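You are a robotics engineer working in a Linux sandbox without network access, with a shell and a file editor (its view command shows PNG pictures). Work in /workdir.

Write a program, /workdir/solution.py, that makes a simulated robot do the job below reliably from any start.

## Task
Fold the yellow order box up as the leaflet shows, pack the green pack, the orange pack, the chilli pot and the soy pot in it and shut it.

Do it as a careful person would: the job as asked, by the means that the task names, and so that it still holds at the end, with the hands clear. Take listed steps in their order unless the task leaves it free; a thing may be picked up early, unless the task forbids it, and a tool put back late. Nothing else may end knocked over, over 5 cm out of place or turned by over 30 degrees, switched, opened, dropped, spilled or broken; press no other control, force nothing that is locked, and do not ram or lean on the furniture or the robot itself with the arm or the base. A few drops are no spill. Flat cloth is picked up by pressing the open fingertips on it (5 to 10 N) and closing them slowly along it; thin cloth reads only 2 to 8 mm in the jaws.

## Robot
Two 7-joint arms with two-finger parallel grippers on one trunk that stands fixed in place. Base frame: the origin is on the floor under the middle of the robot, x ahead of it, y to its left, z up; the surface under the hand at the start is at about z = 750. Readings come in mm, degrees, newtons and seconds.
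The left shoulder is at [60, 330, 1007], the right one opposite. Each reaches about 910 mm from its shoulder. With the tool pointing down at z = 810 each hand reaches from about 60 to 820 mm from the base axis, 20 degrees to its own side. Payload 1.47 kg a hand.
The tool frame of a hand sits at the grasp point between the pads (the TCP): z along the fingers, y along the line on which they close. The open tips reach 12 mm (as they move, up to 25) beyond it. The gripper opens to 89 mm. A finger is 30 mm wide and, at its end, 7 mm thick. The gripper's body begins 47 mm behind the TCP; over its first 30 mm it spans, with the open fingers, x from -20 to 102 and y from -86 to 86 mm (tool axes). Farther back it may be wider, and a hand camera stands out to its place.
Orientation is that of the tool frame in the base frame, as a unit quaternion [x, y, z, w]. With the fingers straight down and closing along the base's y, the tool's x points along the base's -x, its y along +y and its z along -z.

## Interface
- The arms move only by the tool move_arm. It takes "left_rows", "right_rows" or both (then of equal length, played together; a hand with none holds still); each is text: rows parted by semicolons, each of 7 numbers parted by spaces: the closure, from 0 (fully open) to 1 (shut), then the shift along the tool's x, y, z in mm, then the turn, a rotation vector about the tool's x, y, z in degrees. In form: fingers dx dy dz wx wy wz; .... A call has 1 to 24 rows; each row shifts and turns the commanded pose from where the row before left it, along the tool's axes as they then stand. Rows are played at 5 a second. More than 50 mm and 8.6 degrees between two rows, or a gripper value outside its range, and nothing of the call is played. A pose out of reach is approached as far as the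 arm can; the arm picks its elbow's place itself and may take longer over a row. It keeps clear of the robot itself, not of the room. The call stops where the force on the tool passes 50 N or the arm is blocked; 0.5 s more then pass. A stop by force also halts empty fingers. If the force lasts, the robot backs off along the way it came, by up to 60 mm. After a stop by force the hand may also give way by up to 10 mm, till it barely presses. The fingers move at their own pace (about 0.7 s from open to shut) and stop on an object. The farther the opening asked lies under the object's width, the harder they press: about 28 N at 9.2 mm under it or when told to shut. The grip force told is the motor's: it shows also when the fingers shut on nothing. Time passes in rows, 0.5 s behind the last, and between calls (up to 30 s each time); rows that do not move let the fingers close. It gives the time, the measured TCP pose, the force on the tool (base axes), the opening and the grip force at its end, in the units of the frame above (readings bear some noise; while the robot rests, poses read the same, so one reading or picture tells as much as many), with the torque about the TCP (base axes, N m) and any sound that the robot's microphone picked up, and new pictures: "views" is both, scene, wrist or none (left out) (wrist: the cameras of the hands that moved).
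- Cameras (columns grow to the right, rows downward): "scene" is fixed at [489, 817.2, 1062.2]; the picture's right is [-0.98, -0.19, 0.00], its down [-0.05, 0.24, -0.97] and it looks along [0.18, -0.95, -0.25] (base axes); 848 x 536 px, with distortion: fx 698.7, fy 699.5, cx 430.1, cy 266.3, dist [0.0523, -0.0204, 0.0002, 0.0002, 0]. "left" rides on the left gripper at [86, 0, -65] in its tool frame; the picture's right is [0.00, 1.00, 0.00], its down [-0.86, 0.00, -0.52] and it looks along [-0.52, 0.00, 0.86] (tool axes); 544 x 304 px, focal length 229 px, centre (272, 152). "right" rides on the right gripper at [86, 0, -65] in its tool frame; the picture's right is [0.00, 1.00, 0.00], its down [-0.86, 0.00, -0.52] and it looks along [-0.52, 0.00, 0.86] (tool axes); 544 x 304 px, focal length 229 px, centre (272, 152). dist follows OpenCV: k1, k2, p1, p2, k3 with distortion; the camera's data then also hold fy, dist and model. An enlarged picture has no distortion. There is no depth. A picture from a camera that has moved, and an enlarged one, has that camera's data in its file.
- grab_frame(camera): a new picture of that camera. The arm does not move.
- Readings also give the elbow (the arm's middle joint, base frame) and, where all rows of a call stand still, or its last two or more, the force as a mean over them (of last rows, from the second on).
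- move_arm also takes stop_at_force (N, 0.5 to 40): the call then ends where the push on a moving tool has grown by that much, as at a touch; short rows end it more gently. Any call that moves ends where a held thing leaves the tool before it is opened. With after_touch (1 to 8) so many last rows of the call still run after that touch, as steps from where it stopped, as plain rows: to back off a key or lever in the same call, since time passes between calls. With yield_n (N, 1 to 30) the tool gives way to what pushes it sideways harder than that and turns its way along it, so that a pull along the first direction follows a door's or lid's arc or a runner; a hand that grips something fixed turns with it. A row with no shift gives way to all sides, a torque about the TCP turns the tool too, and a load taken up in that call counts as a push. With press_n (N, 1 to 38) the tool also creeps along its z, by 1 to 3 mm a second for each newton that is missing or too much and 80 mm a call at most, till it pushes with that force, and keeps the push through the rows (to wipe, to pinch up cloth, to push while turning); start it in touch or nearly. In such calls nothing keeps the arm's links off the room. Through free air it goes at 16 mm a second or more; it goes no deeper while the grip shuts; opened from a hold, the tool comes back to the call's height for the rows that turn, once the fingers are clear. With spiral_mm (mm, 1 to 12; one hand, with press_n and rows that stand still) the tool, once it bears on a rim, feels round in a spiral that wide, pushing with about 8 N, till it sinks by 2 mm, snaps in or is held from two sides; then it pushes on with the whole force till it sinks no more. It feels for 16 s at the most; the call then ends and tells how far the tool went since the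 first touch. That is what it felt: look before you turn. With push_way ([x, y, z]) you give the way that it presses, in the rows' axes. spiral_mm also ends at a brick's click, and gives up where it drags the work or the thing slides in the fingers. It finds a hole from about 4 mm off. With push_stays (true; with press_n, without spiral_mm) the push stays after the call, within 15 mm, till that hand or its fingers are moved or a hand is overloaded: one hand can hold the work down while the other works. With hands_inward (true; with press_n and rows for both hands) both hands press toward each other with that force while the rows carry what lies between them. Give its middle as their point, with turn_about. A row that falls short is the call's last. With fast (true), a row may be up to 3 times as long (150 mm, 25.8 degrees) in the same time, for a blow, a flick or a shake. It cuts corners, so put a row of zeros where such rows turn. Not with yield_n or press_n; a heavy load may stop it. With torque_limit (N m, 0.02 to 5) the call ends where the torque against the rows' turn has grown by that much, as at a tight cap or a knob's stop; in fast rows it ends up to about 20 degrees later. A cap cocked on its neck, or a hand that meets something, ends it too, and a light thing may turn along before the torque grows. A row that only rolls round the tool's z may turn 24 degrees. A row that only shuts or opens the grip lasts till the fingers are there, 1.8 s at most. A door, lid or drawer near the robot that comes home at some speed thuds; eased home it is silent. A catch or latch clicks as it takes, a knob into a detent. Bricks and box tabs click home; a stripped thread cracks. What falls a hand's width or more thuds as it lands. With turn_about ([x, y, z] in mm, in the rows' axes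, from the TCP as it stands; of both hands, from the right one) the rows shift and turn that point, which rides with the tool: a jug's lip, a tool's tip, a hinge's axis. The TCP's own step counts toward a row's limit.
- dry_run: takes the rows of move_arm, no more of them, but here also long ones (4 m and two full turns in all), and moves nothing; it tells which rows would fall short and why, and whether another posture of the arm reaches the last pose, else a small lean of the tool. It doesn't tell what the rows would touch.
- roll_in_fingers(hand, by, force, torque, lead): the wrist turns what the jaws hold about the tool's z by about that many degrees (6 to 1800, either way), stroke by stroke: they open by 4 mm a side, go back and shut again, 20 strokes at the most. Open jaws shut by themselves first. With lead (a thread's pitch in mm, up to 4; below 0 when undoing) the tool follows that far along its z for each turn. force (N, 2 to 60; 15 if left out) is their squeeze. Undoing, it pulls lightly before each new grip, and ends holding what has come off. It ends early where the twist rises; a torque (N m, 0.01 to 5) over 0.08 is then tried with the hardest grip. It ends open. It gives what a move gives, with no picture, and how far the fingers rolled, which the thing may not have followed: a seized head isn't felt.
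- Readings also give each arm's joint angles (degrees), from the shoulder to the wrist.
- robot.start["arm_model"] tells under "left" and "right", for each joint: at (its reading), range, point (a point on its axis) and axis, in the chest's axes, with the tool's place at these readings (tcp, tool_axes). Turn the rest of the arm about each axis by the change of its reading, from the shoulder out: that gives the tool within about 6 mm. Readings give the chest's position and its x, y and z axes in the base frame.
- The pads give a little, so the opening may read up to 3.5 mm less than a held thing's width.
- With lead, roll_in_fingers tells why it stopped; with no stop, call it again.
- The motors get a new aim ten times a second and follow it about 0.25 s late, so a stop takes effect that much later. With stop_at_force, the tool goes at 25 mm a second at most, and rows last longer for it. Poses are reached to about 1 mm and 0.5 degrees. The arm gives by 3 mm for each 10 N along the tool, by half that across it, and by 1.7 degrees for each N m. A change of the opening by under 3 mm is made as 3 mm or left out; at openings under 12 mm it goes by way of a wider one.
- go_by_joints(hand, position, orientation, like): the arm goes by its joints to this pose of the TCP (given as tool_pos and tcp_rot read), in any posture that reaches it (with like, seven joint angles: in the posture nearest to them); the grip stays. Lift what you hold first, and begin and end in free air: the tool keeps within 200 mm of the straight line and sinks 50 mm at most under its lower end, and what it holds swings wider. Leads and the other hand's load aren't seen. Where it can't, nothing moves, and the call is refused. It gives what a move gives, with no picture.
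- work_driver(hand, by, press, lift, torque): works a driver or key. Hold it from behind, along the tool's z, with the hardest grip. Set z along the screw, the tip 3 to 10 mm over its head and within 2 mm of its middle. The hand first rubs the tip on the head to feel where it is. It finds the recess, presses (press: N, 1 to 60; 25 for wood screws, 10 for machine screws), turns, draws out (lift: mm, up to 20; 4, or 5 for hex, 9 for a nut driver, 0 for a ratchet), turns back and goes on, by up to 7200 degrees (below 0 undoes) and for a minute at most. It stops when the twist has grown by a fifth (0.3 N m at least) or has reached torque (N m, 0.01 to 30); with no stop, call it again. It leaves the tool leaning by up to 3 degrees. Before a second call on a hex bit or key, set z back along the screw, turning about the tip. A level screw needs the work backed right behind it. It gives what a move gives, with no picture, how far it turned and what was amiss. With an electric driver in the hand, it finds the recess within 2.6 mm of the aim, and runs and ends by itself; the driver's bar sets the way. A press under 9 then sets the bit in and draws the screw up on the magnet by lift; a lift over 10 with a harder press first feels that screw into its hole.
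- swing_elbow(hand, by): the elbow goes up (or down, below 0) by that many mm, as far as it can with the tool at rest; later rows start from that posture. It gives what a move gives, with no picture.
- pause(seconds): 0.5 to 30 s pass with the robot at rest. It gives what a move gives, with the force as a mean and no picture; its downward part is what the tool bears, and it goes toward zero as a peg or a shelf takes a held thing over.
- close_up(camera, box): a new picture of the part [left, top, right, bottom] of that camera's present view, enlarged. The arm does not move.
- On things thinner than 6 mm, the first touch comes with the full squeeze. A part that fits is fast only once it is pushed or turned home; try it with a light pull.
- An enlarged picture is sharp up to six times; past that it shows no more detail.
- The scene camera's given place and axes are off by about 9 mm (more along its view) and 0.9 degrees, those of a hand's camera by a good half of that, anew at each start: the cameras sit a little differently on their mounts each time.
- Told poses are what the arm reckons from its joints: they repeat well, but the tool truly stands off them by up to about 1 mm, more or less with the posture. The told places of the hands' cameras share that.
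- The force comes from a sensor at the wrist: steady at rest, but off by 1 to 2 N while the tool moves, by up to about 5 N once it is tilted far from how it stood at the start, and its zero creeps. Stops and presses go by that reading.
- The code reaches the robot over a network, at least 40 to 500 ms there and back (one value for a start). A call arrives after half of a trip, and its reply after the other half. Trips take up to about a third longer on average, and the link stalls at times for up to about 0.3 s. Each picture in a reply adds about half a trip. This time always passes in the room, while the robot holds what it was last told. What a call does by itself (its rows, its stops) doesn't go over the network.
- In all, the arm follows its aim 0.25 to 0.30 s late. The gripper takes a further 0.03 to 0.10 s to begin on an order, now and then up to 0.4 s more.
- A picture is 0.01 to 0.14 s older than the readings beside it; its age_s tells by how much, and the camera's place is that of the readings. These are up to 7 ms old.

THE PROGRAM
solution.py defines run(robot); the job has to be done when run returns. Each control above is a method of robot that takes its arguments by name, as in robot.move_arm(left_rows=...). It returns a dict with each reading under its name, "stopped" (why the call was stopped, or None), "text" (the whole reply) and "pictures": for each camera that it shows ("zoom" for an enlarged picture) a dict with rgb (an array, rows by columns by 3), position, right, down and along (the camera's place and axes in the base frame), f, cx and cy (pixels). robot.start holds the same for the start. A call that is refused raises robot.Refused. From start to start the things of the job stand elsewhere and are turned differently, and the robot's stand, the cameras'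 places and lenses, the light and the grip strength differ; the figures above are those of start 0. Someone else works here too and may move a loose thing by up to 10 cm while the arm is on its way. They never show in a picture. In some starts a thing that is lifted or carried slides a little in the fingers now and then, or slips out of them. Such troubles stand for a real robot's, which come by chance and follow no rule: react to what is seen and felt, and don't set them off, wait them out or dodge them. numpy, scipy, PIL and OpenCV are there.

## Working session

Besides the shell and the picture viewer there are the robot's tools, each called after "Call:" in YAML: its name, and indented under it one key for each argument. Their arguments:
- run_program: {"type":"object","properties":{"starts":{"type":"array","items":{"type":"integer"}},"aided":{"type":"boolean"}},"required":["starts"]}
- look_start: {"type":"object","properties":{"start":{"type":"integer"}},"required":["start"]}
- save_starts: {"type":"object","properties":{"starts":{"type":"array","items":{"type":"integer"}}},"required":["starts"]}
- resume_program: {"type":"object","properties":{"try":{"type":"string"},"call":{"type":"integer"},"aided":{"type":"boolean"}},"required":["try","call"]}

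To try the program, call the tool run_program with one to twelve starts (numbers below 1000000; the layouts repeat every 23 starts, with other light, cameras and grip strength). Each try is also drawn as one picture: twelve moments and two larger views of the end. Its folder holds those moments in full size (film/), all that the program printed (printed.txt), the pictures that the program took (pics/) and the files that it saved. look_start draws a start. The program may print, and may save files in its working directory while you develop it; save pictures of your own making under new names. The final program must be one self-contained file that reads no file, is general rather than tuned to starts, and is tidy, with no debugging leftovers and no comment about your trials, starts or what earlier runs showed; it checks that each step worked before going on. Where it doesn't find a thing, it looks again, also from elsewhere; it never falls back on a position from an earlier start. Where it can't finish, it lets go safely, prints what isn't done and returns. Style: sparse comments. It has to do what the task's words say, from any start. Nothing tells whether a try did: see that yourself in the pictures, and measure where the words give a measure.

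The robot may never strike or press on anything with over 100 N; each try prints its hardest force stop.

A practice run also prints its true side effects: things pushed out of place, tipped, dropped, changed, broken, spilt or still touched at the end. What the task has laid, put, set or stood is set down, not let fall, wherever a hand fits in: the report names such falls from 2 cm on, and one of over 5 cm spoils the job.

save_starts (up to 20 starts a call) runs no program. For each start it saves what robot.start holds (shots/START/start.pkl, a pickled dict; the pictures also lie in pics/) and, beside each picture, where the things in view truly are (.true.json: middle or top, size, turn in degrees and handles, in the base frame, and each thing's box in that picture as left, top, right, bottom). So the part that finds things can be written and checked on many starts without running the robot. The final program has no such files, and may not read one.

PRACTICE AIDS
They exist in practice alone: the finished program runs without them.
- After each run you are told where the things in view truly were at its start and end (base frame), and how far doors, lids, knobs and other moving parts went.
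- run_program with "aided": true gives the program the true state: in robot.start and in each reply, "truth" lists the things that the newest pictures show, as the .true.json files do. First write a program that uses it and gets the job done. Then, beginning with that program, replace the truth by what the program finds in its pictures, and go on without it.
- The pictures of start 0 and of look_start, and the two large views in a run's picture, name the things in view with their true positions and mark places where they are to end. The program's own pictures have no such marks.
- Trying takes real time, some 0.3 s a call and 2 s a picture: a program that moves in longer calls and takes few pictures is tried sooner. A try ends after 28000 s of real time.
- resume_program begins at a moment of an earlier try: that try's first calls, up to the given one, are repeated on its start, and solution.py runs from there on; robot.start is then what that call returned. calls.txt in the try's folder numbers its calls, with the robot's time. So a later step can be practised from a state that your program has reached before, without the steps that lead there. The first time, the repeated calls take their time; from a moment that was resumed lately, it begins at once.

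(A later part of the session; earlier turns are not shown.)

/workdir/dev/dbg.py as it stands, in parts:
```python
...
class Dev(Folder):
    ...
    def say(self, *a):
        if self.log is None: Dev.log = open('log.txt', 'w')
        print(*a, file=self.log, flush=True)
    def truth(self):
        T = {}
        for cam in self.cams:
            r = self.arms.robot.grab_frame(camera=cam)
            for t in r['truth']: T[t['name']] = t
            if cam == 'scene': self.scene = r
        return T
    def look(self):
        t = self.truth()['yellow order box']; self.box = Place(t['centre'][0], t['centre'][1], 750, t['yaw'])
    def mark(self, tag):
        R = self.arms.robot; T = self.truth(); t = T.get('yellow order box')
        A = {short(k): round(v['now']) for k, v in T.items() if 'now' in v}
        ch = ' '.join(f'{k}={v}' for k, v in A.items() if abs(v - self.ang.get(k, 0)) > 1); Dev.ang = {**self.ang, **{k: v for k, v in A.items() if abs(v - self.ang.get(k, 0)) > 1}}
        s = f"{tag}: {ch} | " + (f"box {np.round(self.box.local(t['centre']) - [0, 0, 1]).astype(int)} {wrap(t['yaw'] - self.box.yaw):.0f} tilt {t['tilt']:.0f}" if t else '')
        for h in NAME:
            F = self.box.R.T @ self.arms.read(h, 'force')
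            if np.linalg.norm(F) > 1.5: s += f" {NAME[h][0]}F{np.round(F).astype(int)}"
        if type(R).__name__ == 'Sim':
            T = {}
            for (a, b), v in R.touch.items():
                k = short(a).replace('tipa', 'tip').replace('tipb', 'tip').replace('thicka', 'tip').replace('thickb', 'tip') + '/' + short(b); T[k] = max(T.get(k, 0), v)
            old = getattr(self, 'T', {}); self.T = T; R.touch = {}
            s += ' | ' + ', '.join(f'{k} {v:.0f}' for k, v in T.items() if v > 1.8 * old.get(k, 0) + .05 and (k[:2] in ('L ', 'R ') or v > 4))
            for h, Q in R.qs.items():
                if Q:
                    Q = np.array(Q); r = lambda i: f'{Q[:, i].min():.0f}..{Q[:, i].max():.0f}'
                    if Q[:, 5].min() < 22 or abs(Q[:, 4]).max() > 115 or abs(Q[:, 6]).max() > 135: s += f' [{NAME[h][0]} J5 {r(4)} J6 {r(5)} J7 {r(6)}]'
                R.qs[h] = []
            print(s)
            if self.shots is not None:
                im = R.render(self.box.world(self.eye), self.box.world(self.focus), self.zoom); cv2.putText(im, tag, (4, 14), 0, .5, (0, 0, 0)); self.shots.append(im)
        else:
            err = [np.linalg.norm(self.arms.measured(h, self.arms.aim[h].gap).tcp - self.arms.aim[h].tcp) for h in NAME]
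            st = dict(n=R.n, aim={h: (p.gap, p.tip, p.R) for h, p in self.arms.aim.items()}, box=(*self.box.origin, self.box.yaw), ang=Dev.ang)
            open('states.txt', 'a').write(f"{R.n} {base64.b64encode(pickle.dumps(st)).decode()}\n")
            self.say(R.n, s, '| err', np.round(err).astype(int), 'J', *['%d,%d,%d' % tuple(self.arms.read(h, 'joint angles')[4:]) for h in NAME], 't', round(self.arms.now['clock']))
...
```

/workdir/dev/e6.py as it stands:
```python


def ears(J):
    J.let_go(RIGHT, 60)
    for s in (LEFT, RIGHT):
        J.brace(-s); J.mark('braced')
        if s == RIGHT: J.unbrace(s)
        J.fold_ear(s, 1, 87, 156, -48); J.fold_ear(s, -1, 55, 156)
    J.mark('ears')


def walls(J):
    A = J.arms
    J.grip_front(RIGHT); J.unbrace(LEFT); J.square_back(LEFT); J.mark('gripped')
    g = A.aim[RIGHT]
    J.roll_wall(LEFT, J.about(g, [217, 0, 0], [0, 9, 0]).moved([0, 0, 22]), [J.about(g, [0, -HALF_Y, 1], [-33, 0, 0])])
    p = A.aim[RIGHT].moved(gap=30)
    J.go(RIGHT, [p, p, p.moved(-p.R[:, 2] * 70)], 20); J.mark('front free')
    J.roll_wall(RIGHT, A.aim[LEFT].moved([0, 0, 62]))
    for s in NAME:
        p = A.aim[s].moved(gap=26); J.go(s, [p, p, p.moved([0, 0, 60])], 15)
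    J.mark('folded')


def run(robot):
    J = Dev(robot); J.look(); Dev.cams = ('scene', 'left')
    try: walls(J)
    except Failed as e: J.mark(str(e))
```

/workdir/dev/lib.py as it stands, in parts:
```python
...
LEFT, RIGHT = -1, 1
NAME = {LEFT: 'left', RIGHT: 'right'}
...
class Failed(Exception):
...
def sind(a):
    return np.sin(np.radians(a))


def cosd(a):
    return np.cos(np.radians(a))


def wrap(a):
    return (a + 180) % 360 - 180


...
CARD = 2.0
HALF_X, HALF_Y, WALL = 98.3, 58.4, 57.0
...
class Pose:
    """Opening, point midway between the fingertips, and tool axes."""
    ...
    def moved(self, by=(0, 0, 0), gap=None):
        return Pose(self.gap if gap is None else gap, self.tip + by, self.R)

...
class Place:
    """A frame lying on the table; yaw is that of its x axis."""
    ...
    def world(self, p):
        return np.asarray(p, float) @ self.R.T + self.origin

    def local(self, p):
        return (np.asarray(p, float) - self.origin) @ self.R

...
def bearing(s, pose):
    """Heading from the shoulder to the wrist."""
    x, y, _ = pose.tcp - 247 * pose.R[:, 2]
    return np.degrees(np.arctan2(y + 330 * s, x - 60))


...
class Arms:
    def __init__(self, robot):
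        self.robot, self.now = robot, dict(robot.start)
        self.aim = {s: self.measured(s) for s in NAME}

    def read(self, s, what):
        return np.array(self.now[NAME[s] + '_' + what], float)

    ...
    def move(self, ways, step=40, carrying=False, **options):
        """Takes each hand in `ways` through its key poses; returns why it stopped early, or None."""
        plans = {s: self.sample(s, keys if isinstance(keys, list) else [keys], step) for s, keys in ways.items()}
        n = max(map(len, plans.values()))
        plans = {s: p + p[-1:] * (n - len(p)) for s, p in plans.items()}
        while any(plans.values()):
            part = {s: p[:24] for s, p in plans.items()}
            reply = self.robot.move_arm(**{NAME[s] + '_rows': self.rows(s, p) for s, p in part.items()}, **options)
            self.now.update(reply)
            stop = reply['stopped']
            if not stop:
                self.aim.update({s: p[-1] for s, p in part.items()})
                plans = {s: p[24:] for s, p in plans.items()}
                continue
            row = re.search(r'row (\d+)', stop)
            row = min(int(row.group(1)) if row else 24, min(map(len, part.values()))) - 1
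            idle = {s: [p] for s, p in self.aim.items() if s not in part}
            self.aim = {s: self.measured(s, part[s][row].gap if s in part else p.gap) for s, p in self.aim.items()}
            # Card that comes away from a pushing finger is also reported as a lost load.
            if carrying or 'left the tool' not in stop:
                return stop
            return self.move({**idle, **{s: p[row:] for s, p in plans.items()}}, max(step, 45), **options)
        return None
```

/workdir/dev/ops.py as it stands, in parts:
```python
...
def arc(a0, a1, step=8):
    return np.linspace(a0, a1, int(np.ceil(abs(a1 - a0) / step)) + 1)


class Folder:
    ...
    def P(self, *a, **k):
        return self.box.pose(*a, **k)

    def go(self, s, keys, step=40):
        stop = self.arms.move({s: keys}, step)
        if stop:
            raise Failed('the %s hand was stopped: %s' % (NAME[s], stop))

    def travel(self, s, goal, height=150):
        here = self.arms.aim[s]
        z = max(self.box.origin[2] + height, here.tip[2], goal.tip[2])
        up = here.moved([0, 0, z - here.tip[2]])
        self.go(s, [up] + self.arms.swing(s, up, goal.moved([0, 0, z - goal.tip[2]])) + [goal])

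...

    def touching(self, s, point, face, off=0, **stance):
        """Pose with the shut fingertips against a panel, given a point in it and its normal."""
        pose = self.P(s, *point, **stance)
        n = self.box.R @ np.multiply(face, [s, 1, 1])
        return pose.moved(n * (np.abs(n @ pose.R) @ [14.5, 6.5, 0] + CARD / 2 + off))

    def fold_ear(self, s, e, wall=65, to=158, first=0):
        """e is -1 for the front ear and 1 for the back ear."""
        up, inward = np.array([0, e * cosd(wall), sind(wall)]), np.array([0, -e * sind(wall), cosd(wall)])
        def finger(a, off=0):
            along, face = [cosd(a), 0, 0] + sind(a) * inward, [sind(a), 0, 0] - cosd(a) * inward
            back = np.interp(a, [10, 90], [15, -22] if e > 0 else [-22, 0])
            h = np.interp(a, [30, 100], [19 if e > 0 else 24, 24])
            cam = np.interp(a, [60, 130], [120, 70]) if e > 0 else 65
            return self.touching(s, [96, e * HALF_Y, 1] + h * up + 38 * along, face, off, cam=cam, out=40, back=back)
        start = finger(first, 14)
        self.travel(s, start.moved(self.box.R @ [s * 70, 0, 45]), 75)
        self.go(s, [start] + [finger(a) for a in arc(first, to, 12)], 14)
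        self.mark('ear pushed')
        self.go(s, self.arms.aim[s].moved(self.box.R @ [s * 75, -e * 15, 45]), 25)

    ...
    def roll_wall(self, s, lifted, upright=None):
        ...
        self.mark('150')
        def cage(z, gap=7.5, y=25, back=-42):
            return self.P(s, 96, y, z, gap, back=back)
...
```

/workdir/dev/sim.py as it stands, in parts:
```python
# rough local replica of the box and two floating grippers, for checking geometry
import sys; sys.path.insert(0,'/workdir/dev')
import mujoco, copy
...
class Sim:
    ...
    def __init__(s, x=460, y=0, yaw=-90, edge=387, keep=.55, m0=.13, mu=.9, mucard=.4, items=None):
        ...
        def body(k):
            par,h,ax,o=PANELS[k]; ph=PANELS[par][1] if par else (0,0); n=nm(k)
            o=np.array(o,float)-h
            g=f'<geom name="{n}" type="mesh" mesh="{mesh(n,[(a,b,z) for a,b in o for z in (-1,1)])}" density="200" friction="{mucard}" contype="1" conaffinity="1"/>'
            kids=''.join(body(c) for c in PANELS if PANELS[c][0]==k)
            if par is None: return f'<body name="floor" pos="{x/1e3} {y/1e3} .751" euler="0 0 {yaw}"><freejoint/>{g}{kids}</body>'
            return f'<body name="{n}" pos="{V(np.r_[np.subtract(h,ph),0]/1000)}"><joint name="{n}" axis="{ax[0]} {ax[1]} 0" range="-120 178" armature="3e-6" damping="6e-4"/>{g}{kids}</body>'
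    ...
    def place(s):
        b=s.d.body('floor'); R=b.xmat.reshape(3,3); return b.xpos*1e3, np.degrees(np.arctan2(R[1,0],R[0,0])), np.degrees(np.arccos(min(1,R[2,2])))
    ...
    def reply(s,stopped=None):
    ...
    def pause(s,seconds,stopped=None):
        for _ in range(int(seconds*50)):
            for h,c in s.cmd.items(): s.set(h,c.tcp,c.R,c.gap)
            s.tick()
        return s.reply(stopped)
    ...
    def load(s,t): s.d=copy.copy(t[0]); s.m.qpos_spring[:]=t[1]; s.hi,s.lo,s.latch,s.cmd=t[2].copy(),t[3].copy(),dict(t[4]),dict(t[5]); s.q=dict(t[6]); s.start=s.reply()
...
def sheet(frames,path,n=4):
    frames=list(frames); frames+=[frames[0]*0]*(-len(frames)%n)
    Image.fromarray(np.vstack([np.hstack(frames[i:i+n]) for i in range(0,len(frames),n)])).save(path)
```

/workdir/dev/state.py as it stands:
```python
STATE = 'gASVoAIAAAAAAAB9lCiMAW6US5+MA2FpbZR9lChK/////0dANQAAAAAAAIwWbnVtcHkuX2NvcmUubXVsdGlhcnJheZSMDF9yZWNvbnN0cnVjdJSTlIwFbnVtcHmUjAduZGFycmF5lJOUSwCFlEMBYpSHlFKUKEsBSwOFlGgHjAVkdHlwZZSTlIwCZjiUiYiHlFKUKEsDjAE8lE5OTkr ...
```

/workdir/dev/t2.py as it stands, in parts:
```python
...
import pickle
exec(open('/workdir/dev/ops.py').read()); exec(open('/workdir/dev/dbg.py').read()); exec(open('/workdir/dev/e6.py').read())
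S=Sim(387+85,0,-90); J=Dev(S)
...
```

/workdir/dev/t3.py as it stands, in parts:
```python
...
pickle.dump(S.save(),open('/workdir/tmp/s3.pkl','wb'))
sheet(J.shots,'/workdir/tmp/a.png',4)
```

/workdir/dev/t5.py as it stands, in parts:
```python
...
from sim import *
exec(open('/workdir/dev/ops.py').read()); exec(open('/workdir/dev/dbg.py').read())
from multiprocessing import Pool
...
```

```bash
cd /workdir
python3 - <<'EOF'
s=open('dev/ops.py').read()
i=s.index("        def cage(z, gap=7.5")
s=s[:i]+"""        def cage(z, gap=7, u=97.5, y=25, back=-42):
            return self.P(s, u, y, z, gap, back=back)
        self.go(s, [cage(27, 22, 89, -7, -24), cage(30, 22, 89), cage(24, 22, 89)], 6)
        self.arms.clicks = 0
        self.go(s, [cage(23, 12, 94), cage(23), cage(23), cage(16)], 4)
        self.mark('caged')
        for z in range(13, 2, -2):
            self.go(s, cage(z), 2)
            if self.arms.read(s, 'force')[2] > 16 or self.arms.clicks:
                break
        self.mark('pressed %d' % z)
        for k in range(6):
            if self.arms.clicks:
                break
            self.go(s, [cage(z, 13, 97.5 + k // 2)] * 2 + [cage(z, 6.5 * (1 - k % 2), 97.5 + k // 2)] * 3)
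            self.mark('cycle %s %s' % (self.arms.read(s, 'opening'), self.arms.read(s, 'finger_force')))
        self.go(s, [cage(z, 24), cage(28, 24, 96), cage(28, 24, 96, -7, -24)], 6)
        if not self.arms.clicks:
            raise Failed('no click')
        self.mark('latched')
        return cage(28, 0, 96, -7, -24)
"""
open('dev/ops.py','w').write(s)
s=open('dev/lib.py').read()
s=s.replace("""            stop = reply['stopped']
""","""            self.clicks += str(reply.get('heard')).count('click')
            stop = reply['stopped']
""").replace("""        self.robot, self.now = robot, dict(robot.start)""","""        self.robot, self.now, self.clicks = robot, dict(robot.start), 0""")
open('dev/lib.py','w').write(s)
s=open('dev/e6.py').read()
s=s.replace("    J.roll_wall(LEFT, J","    pinch = J.roll_wall(LEFT, J").replace("    p = A.aim[RIGHT].moved(gap=30)","    J.go(LEFT, [pinch] * 3)\n    p = A.aim[RIGHT].moved(gap=30)")
open('dev/e6.py','w').write(s)
EOF
./from 024 127; ./mk dev/lib.py dev/ops.py dev/dbg.py dev/state.py dev/e6.py
```

```text
runs/024_start36 867
```

Call:
resume_program:
  try: "024_start36"
  call: 127
  aided: true

```text
start 36: the program ran to its end; ended at 295 s after 98 calls; force stops 0; side effects: none; picture: runs/028_start36/film.png
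truly, at the start (base frame, mm): yellow order box middle [567.0, 32.0, 751.0], turned -98.0 degrees; green pack middle [517.0, 317.0, 764.0], turned -77.0 degrees; yellow order box inside top [571.0, 32.0, 752.0], turned -98.0 degrees; orange pack middle [537.0, -335.0, 764.0], turned -116.0 degrees; chilli pot middle [674.0, 298.0, 764.0], turned -80.0 degrees; soy pot middle [646.0, -359.0, 764.0], turned -61.0 degrees; yellow order box left front ear middle [501.0, 165.0, 751.0], turned to -0.0 degrees (shut 90.0, open 0.0); yellow order box front wall middle [481.0, 45.0, 751.0], turned to 0.0 degrees (shut 90.0, open 0.0); yellow order box left outer wall middle [586.0, 158.0, 751.0], turned to -0.0 degrees (shut 90.0, open 0.0); yellow order box left wall top middle [590.0, 189.0, 751.0], turned to 0.0 degrees (shut 90.0, open 0.0); yellow order box left inner wall middle [595.0, 219.0, 751.0], turned to 0.0 degrees (shut 90.0, open 0.0); yellow order box right inner wall middle [539.0, -154.0, 751.0], turned to 0.0 degrees (shut 90.0, open 0.0); yellow order box right front ear middle [465.0, -75.0, 751.0], turned to -0.0 degrees (shut 90.0, open 0.0); yellow order box right wall top middle [544.0, -124.0, 751.0], turned to 0.0 degrees (shut 90.0, open 0.0); yellow order box right outer wall middle [548.0, -93.0, 751.0], turned to -0.0 degrees (shut 90.0, open 0.0); yellow order box left back ear middle [670.0, 140.0, 751.0], turned to 0.0 degrees (shut 90.0, open 0.0)
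truly, at the end (base frame, mm): yellow order box middle [484.0, -2.0, 751.0], turned -93.0 degrees; green pack middle [517.0, 317.0, 764.0], turned -77.0 degrees; yellow order box inside top [487.0, -2.0, 752.0], turned -93.0 degrees; orange pack middle [537.0, -335.0, 764.0], turned -116.0 degrees; chilli pot middle [674.0, 298.0, 764.0], turned -80.0 degrees; soy pot middle [646.0, -359.0, 764.0], turned -61.0 degrees; yellow order box right wall top middle [478.0, -98.0, 808.0], turned to 92.0 degrees (shut 90.0, open 0.0); yellow order box left wall top middle [489.0, 94.0, 808.0], turned to 91.9 degrees (shut 90.0, open 0.0); yellow order box left lid wing middle [549.0, 106.0, 867.0], turned to 0.0 degrees (shut 90.0, open 0.0); yellow order box right lid wing middle [537.0, -116.0, 867.0], turned to 0.0 degrees (shut 90.0, open 0.0); yellow order box right inner wall middle [479.0, -95.0, 780.0], turned to 87.4 degrees (shut 90.0, open 0.0); yellow order box right outer wall middle [478.0, -100.0, 780.0], turned to 89.5 degrees (shut 90.0, open 0.0); yellow order box left inner wall middle [489.0, 92.0, 780.0], turned to 88.4 degrees (shut 90.0, open 0.0); yellow order box right front ear middle [445.0, -96.0, 778.0], turned to 89.5 degrees (shut 90.0, open 0.0); yellow order box left outer wall middle [489.0, 97.0, 780.0], turned to 89.6 degrees (shut 90.0, open 0.0); yellow order box left front ear middle [456.0, 96.0, 778.0], turned to 89.5 degrees (shut 90.0, open 0.0)
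truly, parts that move: yellow order box left front ear turns from 90 (shut) to 0 (open) degrees: -0 at the start, -0 to 90 on the way, 89.5 at the end; yellow order box front wall turns from 90 (shut) to 0 (open) degrees: 0 at the start, 0 to 89.9 on the way, 89.9 at the end; yellow order box left outer wall turns from 90 (shut) to 0 (open) degrees: -0 at the start, -0 to 90.4 on the way, 89.6 at the end; yellow order box left wall top turns from 90 (shut) to 0 (open) degrees: 0 at the start, 0 to 100.7 on the way, 91.9 at the end; yellow order box left inner wall turns from 90 (shut) to 0 (open) degrees: 0 at the start, 0 to 103.8 on the way, 88.4 at the end; yellow order box right inner wall turns from 90 (shut) to 0 (open) degrees: 0 at the start, 0 to 102 on the way, 87.4 at the end; yellow order box right front ear turns from 90 (shut) to 0 (open) degrees: -0 at the start, -0 to 90 on the way, 89.5 at the end; yellow order box right wall top turns from 90 (shut) to 0 (open) degrees: 0 at the start, -0.1 to 103.2 on the way, 92 at the end
```

```bash
cd /workdir && ./lg | tail -n +9
```

```text
159 150: Ltop=96 Linner=64 Lbe=90 | box [1 0 0] 0 tilt 0 rF[2 0 0] | err [1 1] J -86,40,94 100,70,49 t 226
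163 caged: Linner=103 Ltop=74 | box [-1  0  0] 0 tilt 0 lF[ 0 -1  8] rF[-1  0 -1] | err [3 1] J -120,44,123 100,70,49 t 230
167 pressed 11:  | box [-1  0  0] 0 tilt 0 lF[-2 -3 17] rF[-2  1 -1] | err [8 1] J -119,44,122 100,70,49 t 232
170 cycle 8.5 4.3:  | box [0 0 0] 0 tilt 0 lF[-2 -5 18] rF[ 2  1 -1] | err [7 1] J -118,44,122 100,70,49 t 235
173 cycle 6.5 27.5: Ltop=78 | box [0 0 0] 0 tilt 0 lF[-3 -2 18] rF[ 2 -1  0] | err [7 1] J -118,44,121 100,70,50 t 238
SOUND 174 ['heard: click, click'] ['stopped', 'text', 'clock', 'chest position', 'chest axes', 'heard', 'truth', 'pictures']
176 cycle 6.8 1.0: Linner=89 Ltop=92 | box [0 0 0] 0 tilt 0 lF[ 1 -1 12] | err [7 1] J -118,44,121 100,70,50 t 240
179 latched:  | box [0 0 0] 0 tilt 0 | err [1 0] J -85,36,93 100,70,49 t 244
183 front free:  | box [1 0 0] 0 tilt 0 | err [1 0] J -85,36,93 88,74,51 t 248
189 under: Rtop=2 | box [-2  0 59] 0 tilt 1 lF[-4  0  0] rF[5 0 0] | err [2 2] J -69,37,80 42,31,-38 t 259
192 lowered: Rinner=10 Rtop=10 Router=21 | box [2 1 2] 0 tilt 1 lF[0 0 2] | err [1 1] J -84,34,93 44,32,-38 t 261
195 up: Rinner=5 Rtop=5 Router=88 Rfe=89 | box [1 0 0] 0 tilt 0 | err [1 1] J -84,34,93 4,15,31 t 265
198 90: Rtop=79 Rinner=11 Router=90 Rbe=90 | box [1 0 0] 0 tilt 0 lF[-1 -2  5] | err [1 1] J -84,34,93 3,12,40 t 269
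201 150: Rtop=103 Rinner=54 | box [1 0 0] 0 tilt 0 rF[1 0 1] | err [1 1] J -84,34,93 8,6,38 t 272
205 caged: Rinner=101 Rtop=75 | box [1 2 0] 1 tilt 0 rF[ 0 -1  9] | err [1 5] J -84,34,93 12,-18,46 t 276
209 pressed 11:  | box [1 2 0] 1 tilt 0 lF[ 0  1 -1] rF[ 2 -3 19] | err [1 7] J -84,34,93 12,-17,46 t 278
212 cycle 9.5 8.1:  | box [1 1 0] 0 tilt 0 lF[ 0  1 -1] rF[ 2 -6 18] | err [1 7] J -84,34,93 12,-16,46 t 281
215 cycle 6.8 28.1: Rtop=79 | box [1 2 0] 0 tilt 0 lF[ 0  2 -1] rF[ 4 -4 16] | err [1 7] J -84,34,93 12,-16,46 t 284
SOUND 216 ['heard: click, click'] 
218 cycle 7.2 0.4: Rinner=87 Rtop=92 | box [1 2 0] 1 tilt 0 lF[-2  1  0] rF[ 0 -2 14] | err [1 6] J -83,34,93 12,-17,46 t 286
221 latched:  | box [1 1 0] 0 tilt 0 | err [1 1] J -84,34,93 8,6,37 t 290
225 folded:  | box [2 1 0] 0 tilt 0 | err [1 1] J -67,35,80 3,16,38 t 294
```

```bash
cd /workdir && python3 - <<'EOF'
s=open('dev/ops.py').read()
i=s.index("        for k in range(6):"); j=s.index("        self.go(s, [cage(z, 24)")
s=s[:i]+"""        for k in range(5):
            if self.arms.clicks:
                break
            self.go(s, [cage(z - k // 2, gap) for gap in (13, 13, 0, 0, 0, 0, 13, 13)], 14)
            self.mark('cycle')
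"""+s[j:]
open('dev/ops.py','w').write(s)
EOF
ls runs/028_start36 runs/028_start36/film | head -30; python3 - <<'EOF'
import json
for t in json.load(open('/workdir/shots/13/pics/000_scene.true.json')) if False else []: print(t)
import glob
f=glob.glob('/workdir/shots/13/pics/*scene*.true.json')[0]
d=json.load(open(f))
d=d if isinstance(d,list) else d.get('things',d)
for t in d:
    if 'now' not in t: print(t)
EOF
```

```text
runs/028_start36:
calls.txt
film
film.png
log.txt
pics
printed.txt
solution.py
states.txt

runs/028_start36/film:
00_182s.png
01_204s.png
02_212s.png
03_223s.png
04_232s.png
05_238s.png
06_248s.png
07_261s.png
08_272s.png
09_281s.png
10_286s.png
11_295s.png
{'name': 'yellow order box', 'centre': [567.0, 32.0, 751.0], 'size': [196.0, 117.0, 2.0], 'yaw': -98.0, 'tilt': 0, 'foot_top_z': [750.0, 752.0], 'box': [400, 278, 512, 360]}
{'name': 'green pack', 'centre': [517.0, 317.0, 764.0], 'size': [50.0, 84.0, 29.0], 'yaw': -77.0, 'tilt': 0, 'foot_top_z': [750.0, 779.0], 'box': [441, 422, 536, 485]}
{'name': 'yellow order box inside', 'top': [571.0, 32.0, 752.0], 'size': [157.0, 91.0], 'yaw': -98.0}
{'name': 'orange pack', 'centre': [537.0, -335.0, 764.0], 'size': [50.0, 84.0, 29.0], 'yaw': -116.0, 'tilt': 0, 'foot_top_z': [750.0, 779.0], 'box': [466, 198, 517, 226]}
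{'name': 'chilli pot', 'centre': [674.0, 298.0, 764.0], 'size': [40.0, 40.0, 29.0], 'yaw': -80.0, 'tilt': 0, 'foot_top_z': [750.0, 779.0], 'box': [319, 406, 358, 449]}
{'name': 'soy pot', 'centre': [646.0, -359.0, 764.0], 'size': [40.0, 40.0, 29.0], 'yaw': -61.0, 'tilt': 0, 'foot_top_z': [750.0, 779.0], 'box': [428, 196, 449, 216]}
```

View /workdir/runs/028_start36/film.png

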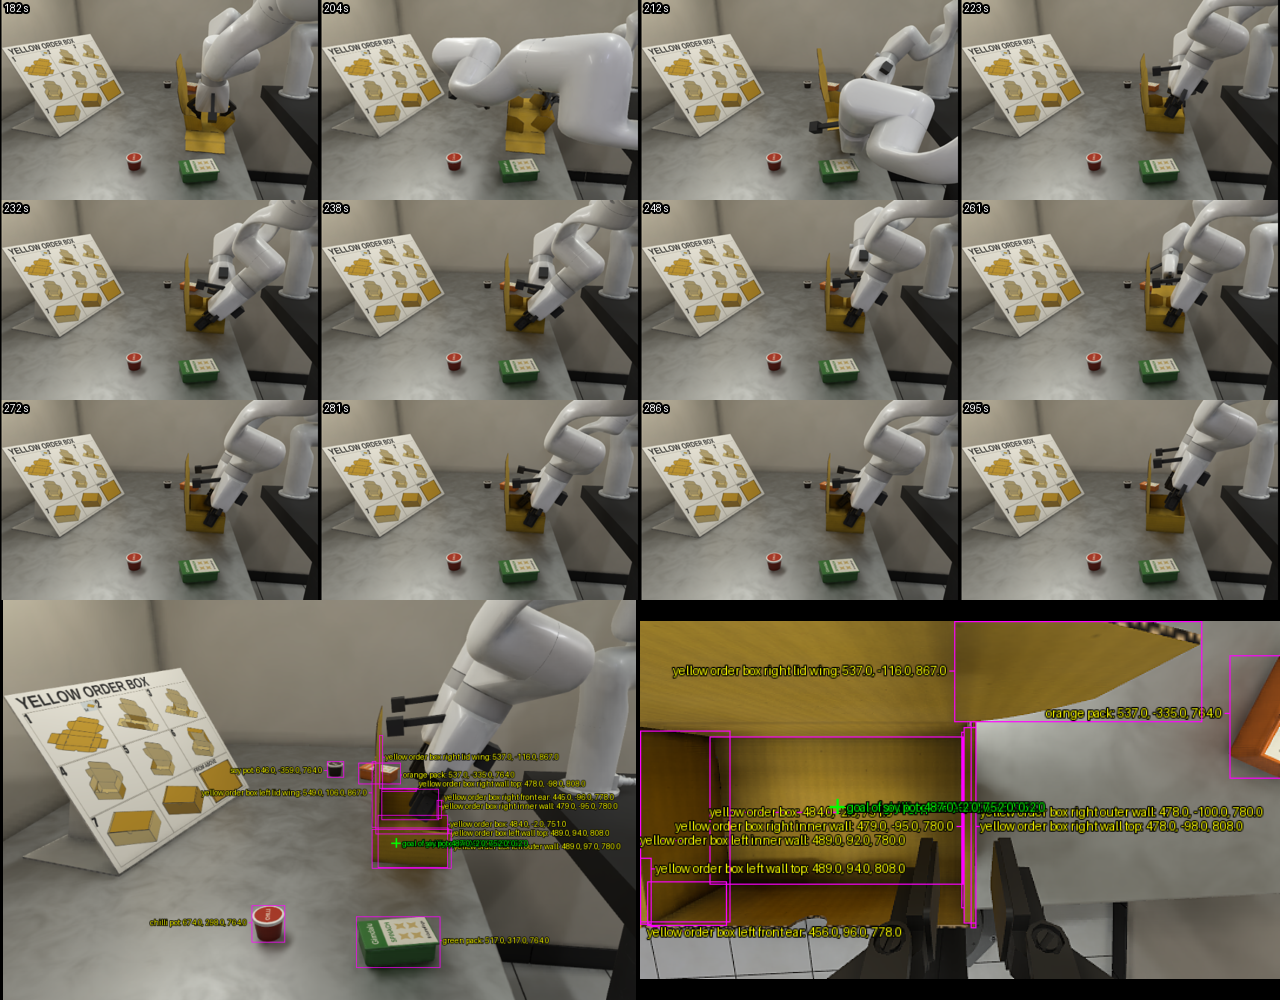

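```bash
cd /workdir && cat > dev/ops2.py <<'EOF'

    def carry_tray(self, goal):
        grip = self.arms.aim[LEFT]
        there = Pose(0, goal.world(self.box.local(grip.tip)), goal.R @ self.box.R.T @ grip.R)
        self.go(LEFT, [grip.moved([0, 0, 14]), there.moved([0, 0, 14])], 15)
        self.go(LEFT, there, 4)
        self.box = goal
        self.let_wall_go(LEFT)

    def let_wall_go(self, s):
        free = self.arms.aim[s].moved(gap=26)
        self.go(s, [free, free, free.moved([0, 0, 75])], 20)

    def pack(self, s, item, width, x, y):
        """Takes the item from its place on the table and sets it down at (x, y) in the box."""
        def hand(place, z, gap, x=0, y=0):
            return place.pose(1, x, y, z, gap, 0, back=16)
        ahead = bearing(s, hand(item, 0, 0))
        at = Place(*item.origin, ahead - 90 + (wrap(2 * (item.yaw - ahead + 90)) / 2 if width > 45 else 0))
        self.travel(s, hand(at, 70, width + 28), 130)
        self.go(s, hand(at, 15, width + 28), 15)
        grip = width - 3
        self.go(s, [hand(at, 15, width + 8), hand(at, 15, grip), hand(at, 15, grip)], 10)
        self.mark('gripped %s %s' % (self.arms.read(s, 'opening'), self.arms.read(s, 'finger_force')))
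        spot = self.box.world([x, y, 0])
        over = Place(*spot, ahead + wrap(self.box.yaw + 270 - ahead - 30 * s) + 30 * s - 90)
        near = Place(*self.box.world([x, y - 25, 0]), over.yaw)
        wide = Place(*self.box.world([s * 150, -75, 0]), over.yaw + 50 * s * -1)
        keys = [hand(at, 105, grip)]
        for a, b in ((at, wide), (wide, near)):
            keys += [hand(Place(*(a.origin + t * (b.origin - a.origin)), a.yaw + t * (b.yaw - a.yaw)), 105, grip) for t in np.linspace(0.25, 1, 4)]
        self.go(s, keys + [hand(over, 85, grip)], 25)
        self.mark('over')
        self.go(s, [hand(over, 30, grip)], 12)
        self.go(s, [hand(over, 15 + CARD, grip)], 4)
        self.mark('down')
        self.go(s, [hand(over, 15 + CARD, width + 6)] * 3 + [hand(over, 75, width + 6)], 12)
        self.go(s, [hand(near, 105, width + 6), hand(wide, 125, width + 6)])
        self.mark('placed')

    def spread(self, s):
        def hand(z, gap, y=4):
            return self.P(s, 0, y, z, gap, 180, back=-16)
        self.travel(s, hand(100, 0, -21), 110)
        self.go(s, [hand(75, 0), hand(20, 0)], 12)
        for gap in (15, 22, 29, 36, 43, 50):
            self.go(s, hand(20, gap))
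        self.go(s, [hand(20, 40), hand(75, 40), hand(105, 40, -21)], 20)
        self.go(s, self.P(s, 150, -75, 125, 40, -130, back=-10))

    def pinch_lid(self, s):
        def hand(z, gap):
            return self.P(s, 20, HALF_Y, z, gap, -90)
        self.travel(s, hand(245, 50), 245)
        self.go(s, [hand(160, 50), hand(160, 0), hand(160, 0)], 20)

    def fold_flap(self, s, hinge, flat, last, **stance):
        """The near finger takes the flap round its crease, then both fingers press it toward the lid."""
        def finger(a, off=0):
            along, face = cosd(a) * np.array(flat) + [0, -sind(a), 0], sind(a) * np.array(flat) + [0, cosd(a), 0]
            return self.touching(s, hinge + 35 * along, face, off, near=46, back=np.interp(a, [30, 90], [20, 0]), **stance)
        start = finger(0, 12)
        self.go(s, start)
        self.go(s, [finger(a) for a in arc(0, 135, 12)], 12)
        self.mark('flap 135')
        inside = hinge - 30 * np.array(flat)
        def jaws(gap):
            return self.P(s, *inside - [0, max(gap / 2 - 3, 0), 0], gap, **stance)
        self.go(s, [jaws(28), jaws(last), jaws(last)], 8)
        if not last:
            self.go(s, [jaws(13), jaws(13), jaws(0), jaws(0), jaws(0)], 13)
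        self.mark('flap pinched %s %s' % (self.arms.read(s, 'opening'), self.arms.read(s, 'finger_force')))

    def fold_wing(self, s):
        self.travel(s, self.P(s, 190, 110, 150, 46, 90, 57, 20), 150)
        self.fold_flap(s, np.array([90, HALF_Y, 122]), [1, 0, 0], 0, cam=90, out=57)

    def let_wing_go(self, s):
        def hand(u, gap):
            return self.P(s, u, HALF_Y + 8 - gap / 2, 122, gap, 90, 57)
        self.go(s, [hand(60, 16), hand(60, 36), hand(80, 56), hand(125, 60)], 8)
        self.go(s, hand(170, 60).moved([0, 0, 30]))

    def fold_tuck(self, s):
        self.travel(s, self.P(s, 20, 110, 245, 46, -90, 0, 20), 245)
        self.fold_flap(s, np.array([20, HALF_Y, 173]), [0, 0, 1], 16, cam=-90)
        self.go(s, self.P(s, 20, HALF_Y + 6 - 40, 158, 80, -90), 10)

    def shut_lid(self, s):
        def hand(a, r, gap=None):
            y, z = HALF_Y - r * sind(a) + cosd(a), WALL + 1 + r * cosd(a) + sind(a)
            gap = gap or (116 - r) * sind(a) + cosd(a) - 1
            return self.P(s, 20, y - gap / 2, z, gap, -90)
        self.go(s, [hand(a, 100 - a * 38 / 48, 80) for a in arc(0, 48, 6)] + [hand(57, 62, 80)], 8)
        self.mark('lid 57')
        self.go(s, [hand(58, 62)] * 2, 8)
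        self.mark('tuck in')
        self.go(s, [hand(a, 62) for a in arc(58, 74, 2)], 4)
        self.mark('lid 74')
        self.go(s, [hand(78, 62, 66), hand(90, 62, 70)], 4)
        self.mark('lid 90')
        for sink in (2, 4, 6, 8):
            self.go(s, hand(90, 62, 70).moved([0, 0, -sink]), 2)
            self.mark('sink')
        self.go(s, hand(90, 62, 70).moved([0, 0, 70]), 10)
        self.mark('shut')
EOF
python3 - <<'EOF'
s=open('/workdir/dev/ops.py').read()
i=s.index("    def touching(self"); j=s.index("    def fold_ear(")
s=s[:i]+'''    def touching(self, s, point, face, off=0, near=0, **stance):
        """Pose with the shut fingertips against a panel, given a point in it and its normal. With `near`, the
        jaws stand that far open and the finger nearer the robot touches."""
        pose = self.P(s, *point, near, **stance)
        n = self.box.R @ np.multiply(face, [s, 1, 1])
        if near:
            pose = pose.moved(pose.R[:, 1] * np.sign(pose.R[:, 1] @ self.box.R[:, 1]) * (near / 2 + 3.25))
        return pose.moved(n * (np.abs(n @ pose.R) @ [14.5, 3.25 if near else 6.5, 0] + CARD / 2 + off))

'''+s[j:]
open('/workdir/dev/ops.py','w').write(s)
EOF
cat > dev/e8.py <<'EOF'


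def item(J, name):
    t = J.truth()[name]; return Place(*t['centre'][:2], 750, t['yaw'])


def items(J):
    T = J.truth(); J.say({k: (J.box.local(T[k]['centre']).round().tolist(), round(wrap(T[k]['yaw'] - J.box.yaw))) for k in T if ('pack' in k or 'pot' in k) and 'centre' in T[k] and abs(J.box.local(T[k]['centre'])[0]) < 150})


def packing(J):
    J.pack(LEFT, item(J, 'green pack'), 50, -39, 4); J.pack(RIGHT, item(J, 'orange pack'), 50, 39, 4); items(J)
    J.spread(RIGHT); J.mark('spread'); items(J)
    J.pack(LEFT, item(J, 'chilli pot'), 40, 0, 28); J.pack(RIGHT, item(J, 'soy pot'), 40, 0, -19); items(J)


def closing(J):
    J.pinch_lid(RIGHT); J.mark('lid held'); J.fold_wing(LEFT)
    p = J.arms.aim[RIGHT].moved(gap=40); J.go(RIGHT, [p, p, p.moved([0, 0, 85])], 25); J.go(RIGHT, J.arms.aim[RIGHT].moved(J.box.R @ [160, 50, 0]))
    J.fold_wing(RIGHT); J.let_wing_go(RIGHT); J.mark('right wing')
    J.fold_tuck(RIGHT); J.mark('tuck'); J.let_wing_go(LEFT); J.mark('left wing')
    J.shut_lid(RIGHT)


def run(robot):
    J = Dev(robot); J.look()
    try:
        for s in NAME: J.go(s, J.arms.aim[s].moved(J.box.R @ [s * 90, -40, 30]))
        packing(J); J.look(); closing(J)
    except Failed as e: J.mark(str(e))
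EOF
cat > dev/t6.py <<'EOF'
import sys; sys.path.insert(0,'/workdir/dev')
from sim import *
exec(open('/workdir/dev/ops.py').read()+open('/workdir/dev/ops2.py').read()); exec(open('/workdir/dev/dbg.py').read()); exec(open('/workdir/dev/e8.py').read())
Dev.say=lambda s,*a:print(*a)
S=Sim(484,0,-90,items={'green pack':(517,317,-77),'orange pack':(537,-335,-116),'chilli pot':(674,298,0),'soy pot':(646,-359,0)})
for k in S.keys:
    if k in('front','back') or k[0] in('front ear','back ear','outer','top','inner'):
        i=S.keys.index(k); S.hi[i]=168; S.d.qpos[S.qa[i]]=np.radians(89.6 if k[0]!='top' else 90.4)
S.pause(1); J=Dev(S); J.look(); J.mark('start'); J.shots=[]; J.eye=(330,-380,380); J.focus=(0,20,90)
try: packing(J); J.look(); J.shots=J.shots[-2:]; closing(J)
except Failed as e: print(e)
sheet(J.shots[:16],'/workdir/tmp/a.png')
EOF
time python3 dev/t6.py
```

```text
start: front=90 back=90 Lfe=90 Lbe=90 Louter=89 Ltop=83 Linner=95 Rfe=90 Rbe=90 Router=89 Rtop=83 Rinner=95 | box [0 0 0] 0 tilt 0 | floor/Linner 160, floor/Rinner 160, Lfe/Linner 6, Rfe/Rinner 6, Lbe/Linner 7, Rbe/Rinner 7
gripped 49.989565149676274 8.96325756121982: Ltop=86 Linner=87 Rtop=86 Rinner=87 | box [0 0 0] 0 tilt 0 | L tip/green pack 9
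over:  | box [0 0 0] 0 tilt 0 | 
down:  | box [0 0 0] 0 tilt 0 | floor/Linner 30, floor/Rinner 31 [l J5 -12..-10 J6 18..29 J7 -133..-133]
placed: Ltop=83 Linner=95 Rtop=83 Rinner=95 | box [0 0 0] 0 tilt 0 | floor/Linner 140, floor/Rinner 144, Lfe/Linner 6, Rfe/Rinner 6, Lbe/Linner 7, Rbe/Rinner 7 [l J5 -26..-10 J6 18..51 J7 -133..-77]
gripped 49.989731039137524 8.963669030741329: Linner=98 Rinner=98 | box [0 0 0] 0 tilt 0 | R tip/orange pack 9
over:  | box [0 0 0] 0 tilt 0 | 
down:  | box [0 0 0] 0 tilt 0 |  [r J5 -12..-11 J6 18..29 J7 -132..-132]
placed:  | box [0 0 0] 0 tilt 0 |  [r J5 -26..-10 J6 18..51 J7 -132..-77]
{'green pack': ([-39.0, 4.0, 17.0], -180), 'orange pack': ([39.0, 4.0, 17.0], -180)}
spread: back=88 | box [0 0 0] 0 tilt 0 | floor/green pack 5, floor/orange pack 6, R tip/green pack 3 [r J5 -26..3 J6 21..53 J7 -141..-77]
{'green pack': ([-59.0, 7.0, 17.0], 173), 'orange pack': ([61.0, 6.0, 17.0], -172)}
gripped 39.972330213919086 8.908089174124584: front=88 | box [0 1 0] 0 tilt 0 | L tip/chilli pot 9
over: lid=2 Linner=92 Rinner=96 | box [   482  -1167 -43760] -165 tilt 138 | floor/green pack 5, L cam/Lwing 1, L cam/lid 1, L cam/tuck 1, green pack/Linner 5, stand/tuck 9 [l J5 -28..32 J6 32..96 J7 -136..-5]
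down: Ltop=86 Linner=88 Rtop=85 Rinner=89 | box [   1033   -2122 -164311] -5 tilt 46 |  [l J5 -6..-3 J6 22..32 J7 -136..-136]
placed: Rinner=87 | box [   1751   -3560 -489139] -154 tilt 149 |  [l J5 -28..-3 J6 22..52 J7 -136..-75]
gripped 39.97125674878357 8.90448056118349: Rinner=90 | box [    3510    -6676 -1805578] 11 tilt 11 | floor/green pack 8, green pack/Linner 8, R tip/soy pot 9
over: Ltop=83 Linner=94 Rtop=83 Rinner=98 | box [    4749    -9026 -3363330] 132 tilt 72 | floor/Linner 127, floor/Rinner 183, Lfe/Linner 6, Lbe/Linner 7
down: Linner=98 | box [    5279   -10012 -4121126] 23 tilt 42 |  [r J5 -10..-6 J6 20..31 J7 -130..-129]
placed:  | box [    6041   -11445 -5401914] -3 tilt 51 |  [r J5 -29..-6 J6 20..52 J7 -130..-75]
{'chilli pot': ([0.0, 28.0, 14.0], -94), 'soy pot': ([-0.0, -19.0, 14.0], -94)}
lid held: back=86 | box [    15002    -24690 -57302642] 87 tilt 63 |  [r J5 -202644..258517 J6 -6260..761800 J7 -10518..772024]
flap 135: Ltop=85 Linner=88 | box [     30189     -49904 -166579574] -126 tilt 116 | Lfe/Linner 28, Lbe/Linner 29 [l J5 -425114..44840 J6 -167708..422720 J7 -32470..382072]
flap pinched 0.0 9.237055564881302e-14: Rinner=91 | box [     30826     -50948 -172414868] -143 tilt 134 |  [l J5 -153251..20526 J6 408690..450018 J7 11458..170645]
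flap 135: Ltop=83 Linner=98 Rtop=86 Rinner=87 | box [     36035     -59410 -223132017] 53 tilt 77 | floor/Linner 181, Lfe/Linner 12, Lbe/Linner 15 [r J5 -549015..46784 J6 553666..772651 J7 440987..792574]
flap pinched 0.0 9.237055564881302e-14: Linner=96 Rinner=89 | box [     36653     -60466 -229877697] 159 tilt 88 |  [r J5 36591..177575 J6 588148..715442 J7 502465..564536]
right wing: Rtop=83 Rinner=94 | box [     37440     -61792 -238451061] -164 tilt 104 | floor/Rinner 130, Rfe/Rinner 7, Rbe/Rinner 7 [r J5 219751..271346 J6 575812..632918 J7 381474..470810]
flap 135: Rinner=97 | box [     41878     -69158 -289362552] -158 tilt 109 | green pack/Linner 10, floor/green pack 9 [r J5 118492..340633 J6 568444..721041 J7 302015..636077]
flap pinched 16.001759999998445 3.410605131648481e-12:  | box [     42154     -69673 -292947678] -143 tilt 124 |  [r J5 104649..126453 J6 645599..675442 J7 475993..541610]
tuck:  | box [     42598     -70250 -297520462] 51 tilt 73 |  [r J5 55514..160668 J6 671468..699540 J7 485654..566790]
left wing:  | box [     43368     -71570 -307263165] -158 tilt 100 |  [l J5 -102940..-24891 J6 417578..522418 J7 89909..160194]
lid 57:  | box [     44249     -72962 -317911714] 33 tilt 26 |  [r J5 -113947..66582 J6 589541..703985 J7 470059..551095]
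tuck in: Linner=98 | box [     44535     -73446 -321668926] 51 tilt 64 |  [r J5 -133083..-82039 J6 562525..588358 J7 506716..577863]
lid 74:  | box [     44942     -74220 -327472906] -151 tilt 113 |  [r J5 -202253..-53723 J6 565646..752194 J7 502153..586029]
lid 90:  | box [     45367     -74814 -332306719] 37 tilt 29 |  [r J5 -204033..-153885 J6 745102..797115 J7 511299..574659]
sink:  | box [     45493     -75038 -334096460] 51 tilt 64 |  [r J5 -158009..-146474 J6 799228..810039 J7 554666..572664]
sink:  | box [     45601     -75284 -335891028] -165 tilt 102 |  [r J5 -133261..-122805 J6 786329..795756 J7 552516..559161]
sink: Ltop=86 Linner=94 | box [     45707     -75536 -337690441] -146 tilt 125 |  [r J5 -137876..-124300 J6 754066..792101 J7 560394..567400]
sink: Ltop=83 Linner=96 | box [     45838     -75775 -339494681] -139 tilt 122 |  [r J5 -145155..-135685 J6 761243..763802 J7 574454..580137]
shut:  | box [     46326     -76405 -344936140] 35 tilt 35 |  [r J5 -155292..-123141 J6 763970..831068 J7 557150..623779]
real	1m27.160s
user	1m26.810s
sys	0m0.135s
```

```bash
cd /workdir && python3 - <<'EOF'
s=open('dev/ops2.py').read()
i=s.index("        spot = self.box.world([x, y, 0])"); j=s.index("        self.mark('over')")
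s=s[:i]+"""        over = Place(*self.box.world([x, y, 0]), self.box.yaw + 180 + 360 * (s > 0) - 360)
        side = self.box.world([s * 270, -15, 0])
        inward = Place(*self.box.world([x, -15, 0]), over.yaw)
        keys = [hand(at, 60, grip), hand(Place(*side, at.yaw), 60, grip)]
        spin = [hand(Place(*side, yaw), 60, grip) for yaw in arc(at.yaw, over.yaw, 45)]
        keys += spin + [spin[-1].moved(self.box.R @ [-s * 100, 0, 35]), hand(inward, 95, grip), hand(over, 85, grip)]
        self.go(s, keys, 25)
"""+s[j:]
s=s.replace("[hand(near, 105, width + 6), hand(wide, 125, width + 6)]","[hand(inward, 100, width + 6), spin[-1].moved([0, 0, 50], width + 6)]")
s=s.replace("self.P(s, 150, -75, 125, 40, -130, back=-10)","self.P(s, 270, -15, 110, 40, 180, back=-16)")
open('dev/ops2.py','w').write(s)
s=open('dev/sim.py').read()
s=s.replace("            o=np.array(o,float)-h\n","            o=np.array(o,float)-h\n            if k[0]=='inner': o[:,0]*=54.5/57\n")
open('dev/sim.py','w').write(s)
s=open('dev/t6.py').read()
s=s.replace("{'green pack':(517,317,-77),'orange pack':(537,-335,-116),'chilli pot':(674,298,0),'soy pot':(646,-359,0)}","{'green pack':(488,57,-90),'orange pack':(488,-57,-90),'chilli pot':(512,0,0),'soy pot':(465,0,0)}").replace("packing(J); J.look(); J.shots=J.shots[-2:]; ","")
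s=s.replace("S.pause(1);","for n in S.items: S.d.qpos[S.m.jnt_qposadr[S.m.body(n).jntadr[0]]+2]+=.003\nS.pause(1);")
open('dev/t6.py','w').write(s)
s=open('dev/dbg.py').read()
s=s.replace("            print(s)\n","            print(s)\n            if t['centre'][2] < 700: raise Failed('fell')\n")
open('dev/dbg.py','w').write(s)
EOF
time python3 dev/t6.py
```

```text
start: front=90 back=90 Lfe=90 Lbe=90 Louter=90 Ltop=90 Linner=90 Rfe=90 Rbe=90 Router=90 Rtop=90 Rinner=90 | box [0 0 0] 0 tilt 0 | 
lid held:  | box [0 0 0] -0 tilt 0 | R tip/tuck 20, R tip/lid 23
flap 135: Lwing=133 | box [ 0 -1  0] 0 tilt 0 lF[-2 -1  0] rF[2 1 1] | L tip/Lwing 4
flap pinched 1.9635351472033742 28.0: Lwing=180 | box [0 0 0] 0 tilt 0 | L tip/Lwing 15, L tip/lid 28
flap 135: Rwing=133 | box [-1 -1  0] -0 tilt 0 lF[-3  0  0] rF[3 0 0] | R tip/Rwing 4
flap pinched 1.9712210179071223 28.0: Rwing=180 | box [0 0 0] 0 tilt 0 | R tip/Rwing 18, R tip/lid 25
right wing: Rwing=96 | box [0 0 0] 0 tilt 0 | 
flap 135: tuck=133 | box [0 0 0] -0 tilt 0 rF[ 0 -1  4] | R tip/tuck 6 [r J5 -22..4733 J6 -3176..921 J7 -137..3265]
flap pinched 21.095781165298412 15.283734394175958: back=88 tuck=147 | box [1 1 0] 1 tilt 0 lF[-1  9  1] rF[ 1 -9  0] | R tip/tuck 18, R tip/lid 14, L tip/tuck 20 [r J5 2533..2533 J6 -3178..-3176 J7 654..655]
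tuck: back=90 tuck=78 | box [0 0 0] -0 tilt 0 |  [r J5 2531..2533 J6 -3179..-3177 J7 654..657]
left wing: Lwing=96 | box [11  3  0] -3 tilt 0 | 
lid 57: lid=51 tuck=71 | box [11  3  0] -3 tilt 0 rF[-2 -1 14] | R tip/lid 23, R tip/tuck 11 [r J5 2529..2531 J6 -3192..-3179 J7 657..661]
tuck in: lid=58 tuck=118 | box [11  4  0] -2 tilt 0 rF[ 0 -1  4] | back/Ltop 5, back/Rtop 5, R tip/lid 54, R tip/tuck 24 [r J5 2530..2531 J6 -3192..-3190 J7 660..661]
lid 74: front=86 lid=68 tuck=100 | box [11  3  0] -2 tilt 0 rF[ 0  1 18] | floor/green pack 25, green pack/Lwing 20 [r J5 2531..2531 J6 -3193..-3190 J7 660..660]
lid 90: front=88 lid=89 tuck=92 Lwing=147 | box [11  3  0] -2 tilt 0 rF[ 0 -1  3] | floor/green pack 53, R tip/lid 48, green pack/Lwing 53 [r J5 2531..2532 J6 -3197..-3193 J7 660..660]
sink: tuck=90 Lwing=149 | box [11  3  0] -2 tilt 0 rF[ 0 -1  4] |  [r J5 2532..2532 J6 -3197..-3197 J7 660..660]
sink: lid=91 Lwing=152 | box [11  4  0] -2 tilt 0 rF[ 0 -1  6] |  [r J5 2532..2533 J6 -3197..-3197 J7 660..660]
sink:  | box [11  4  0] -2 tilt 0 rF[ 0 -1 11] | R tip/lid 11 [r J5 2533..2533 J6 -3198..-3197 J7 660..660]
sink:  | box [11  4  0] -2 tilt 0 rF[ 1 -1 16] |  [r J5 2533..2533 J6 -3198..-3198 J7 660..660]
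shut: front=90 lid=51 tuck=78 Lwing=96 | box [11  2  0] -2 tilt 0 |  [r J5 2527..2533 J6 -3198..-3187 J7 660..664]
real	0m42.936s
user	0m42.434s
sys	0m0.144s
```

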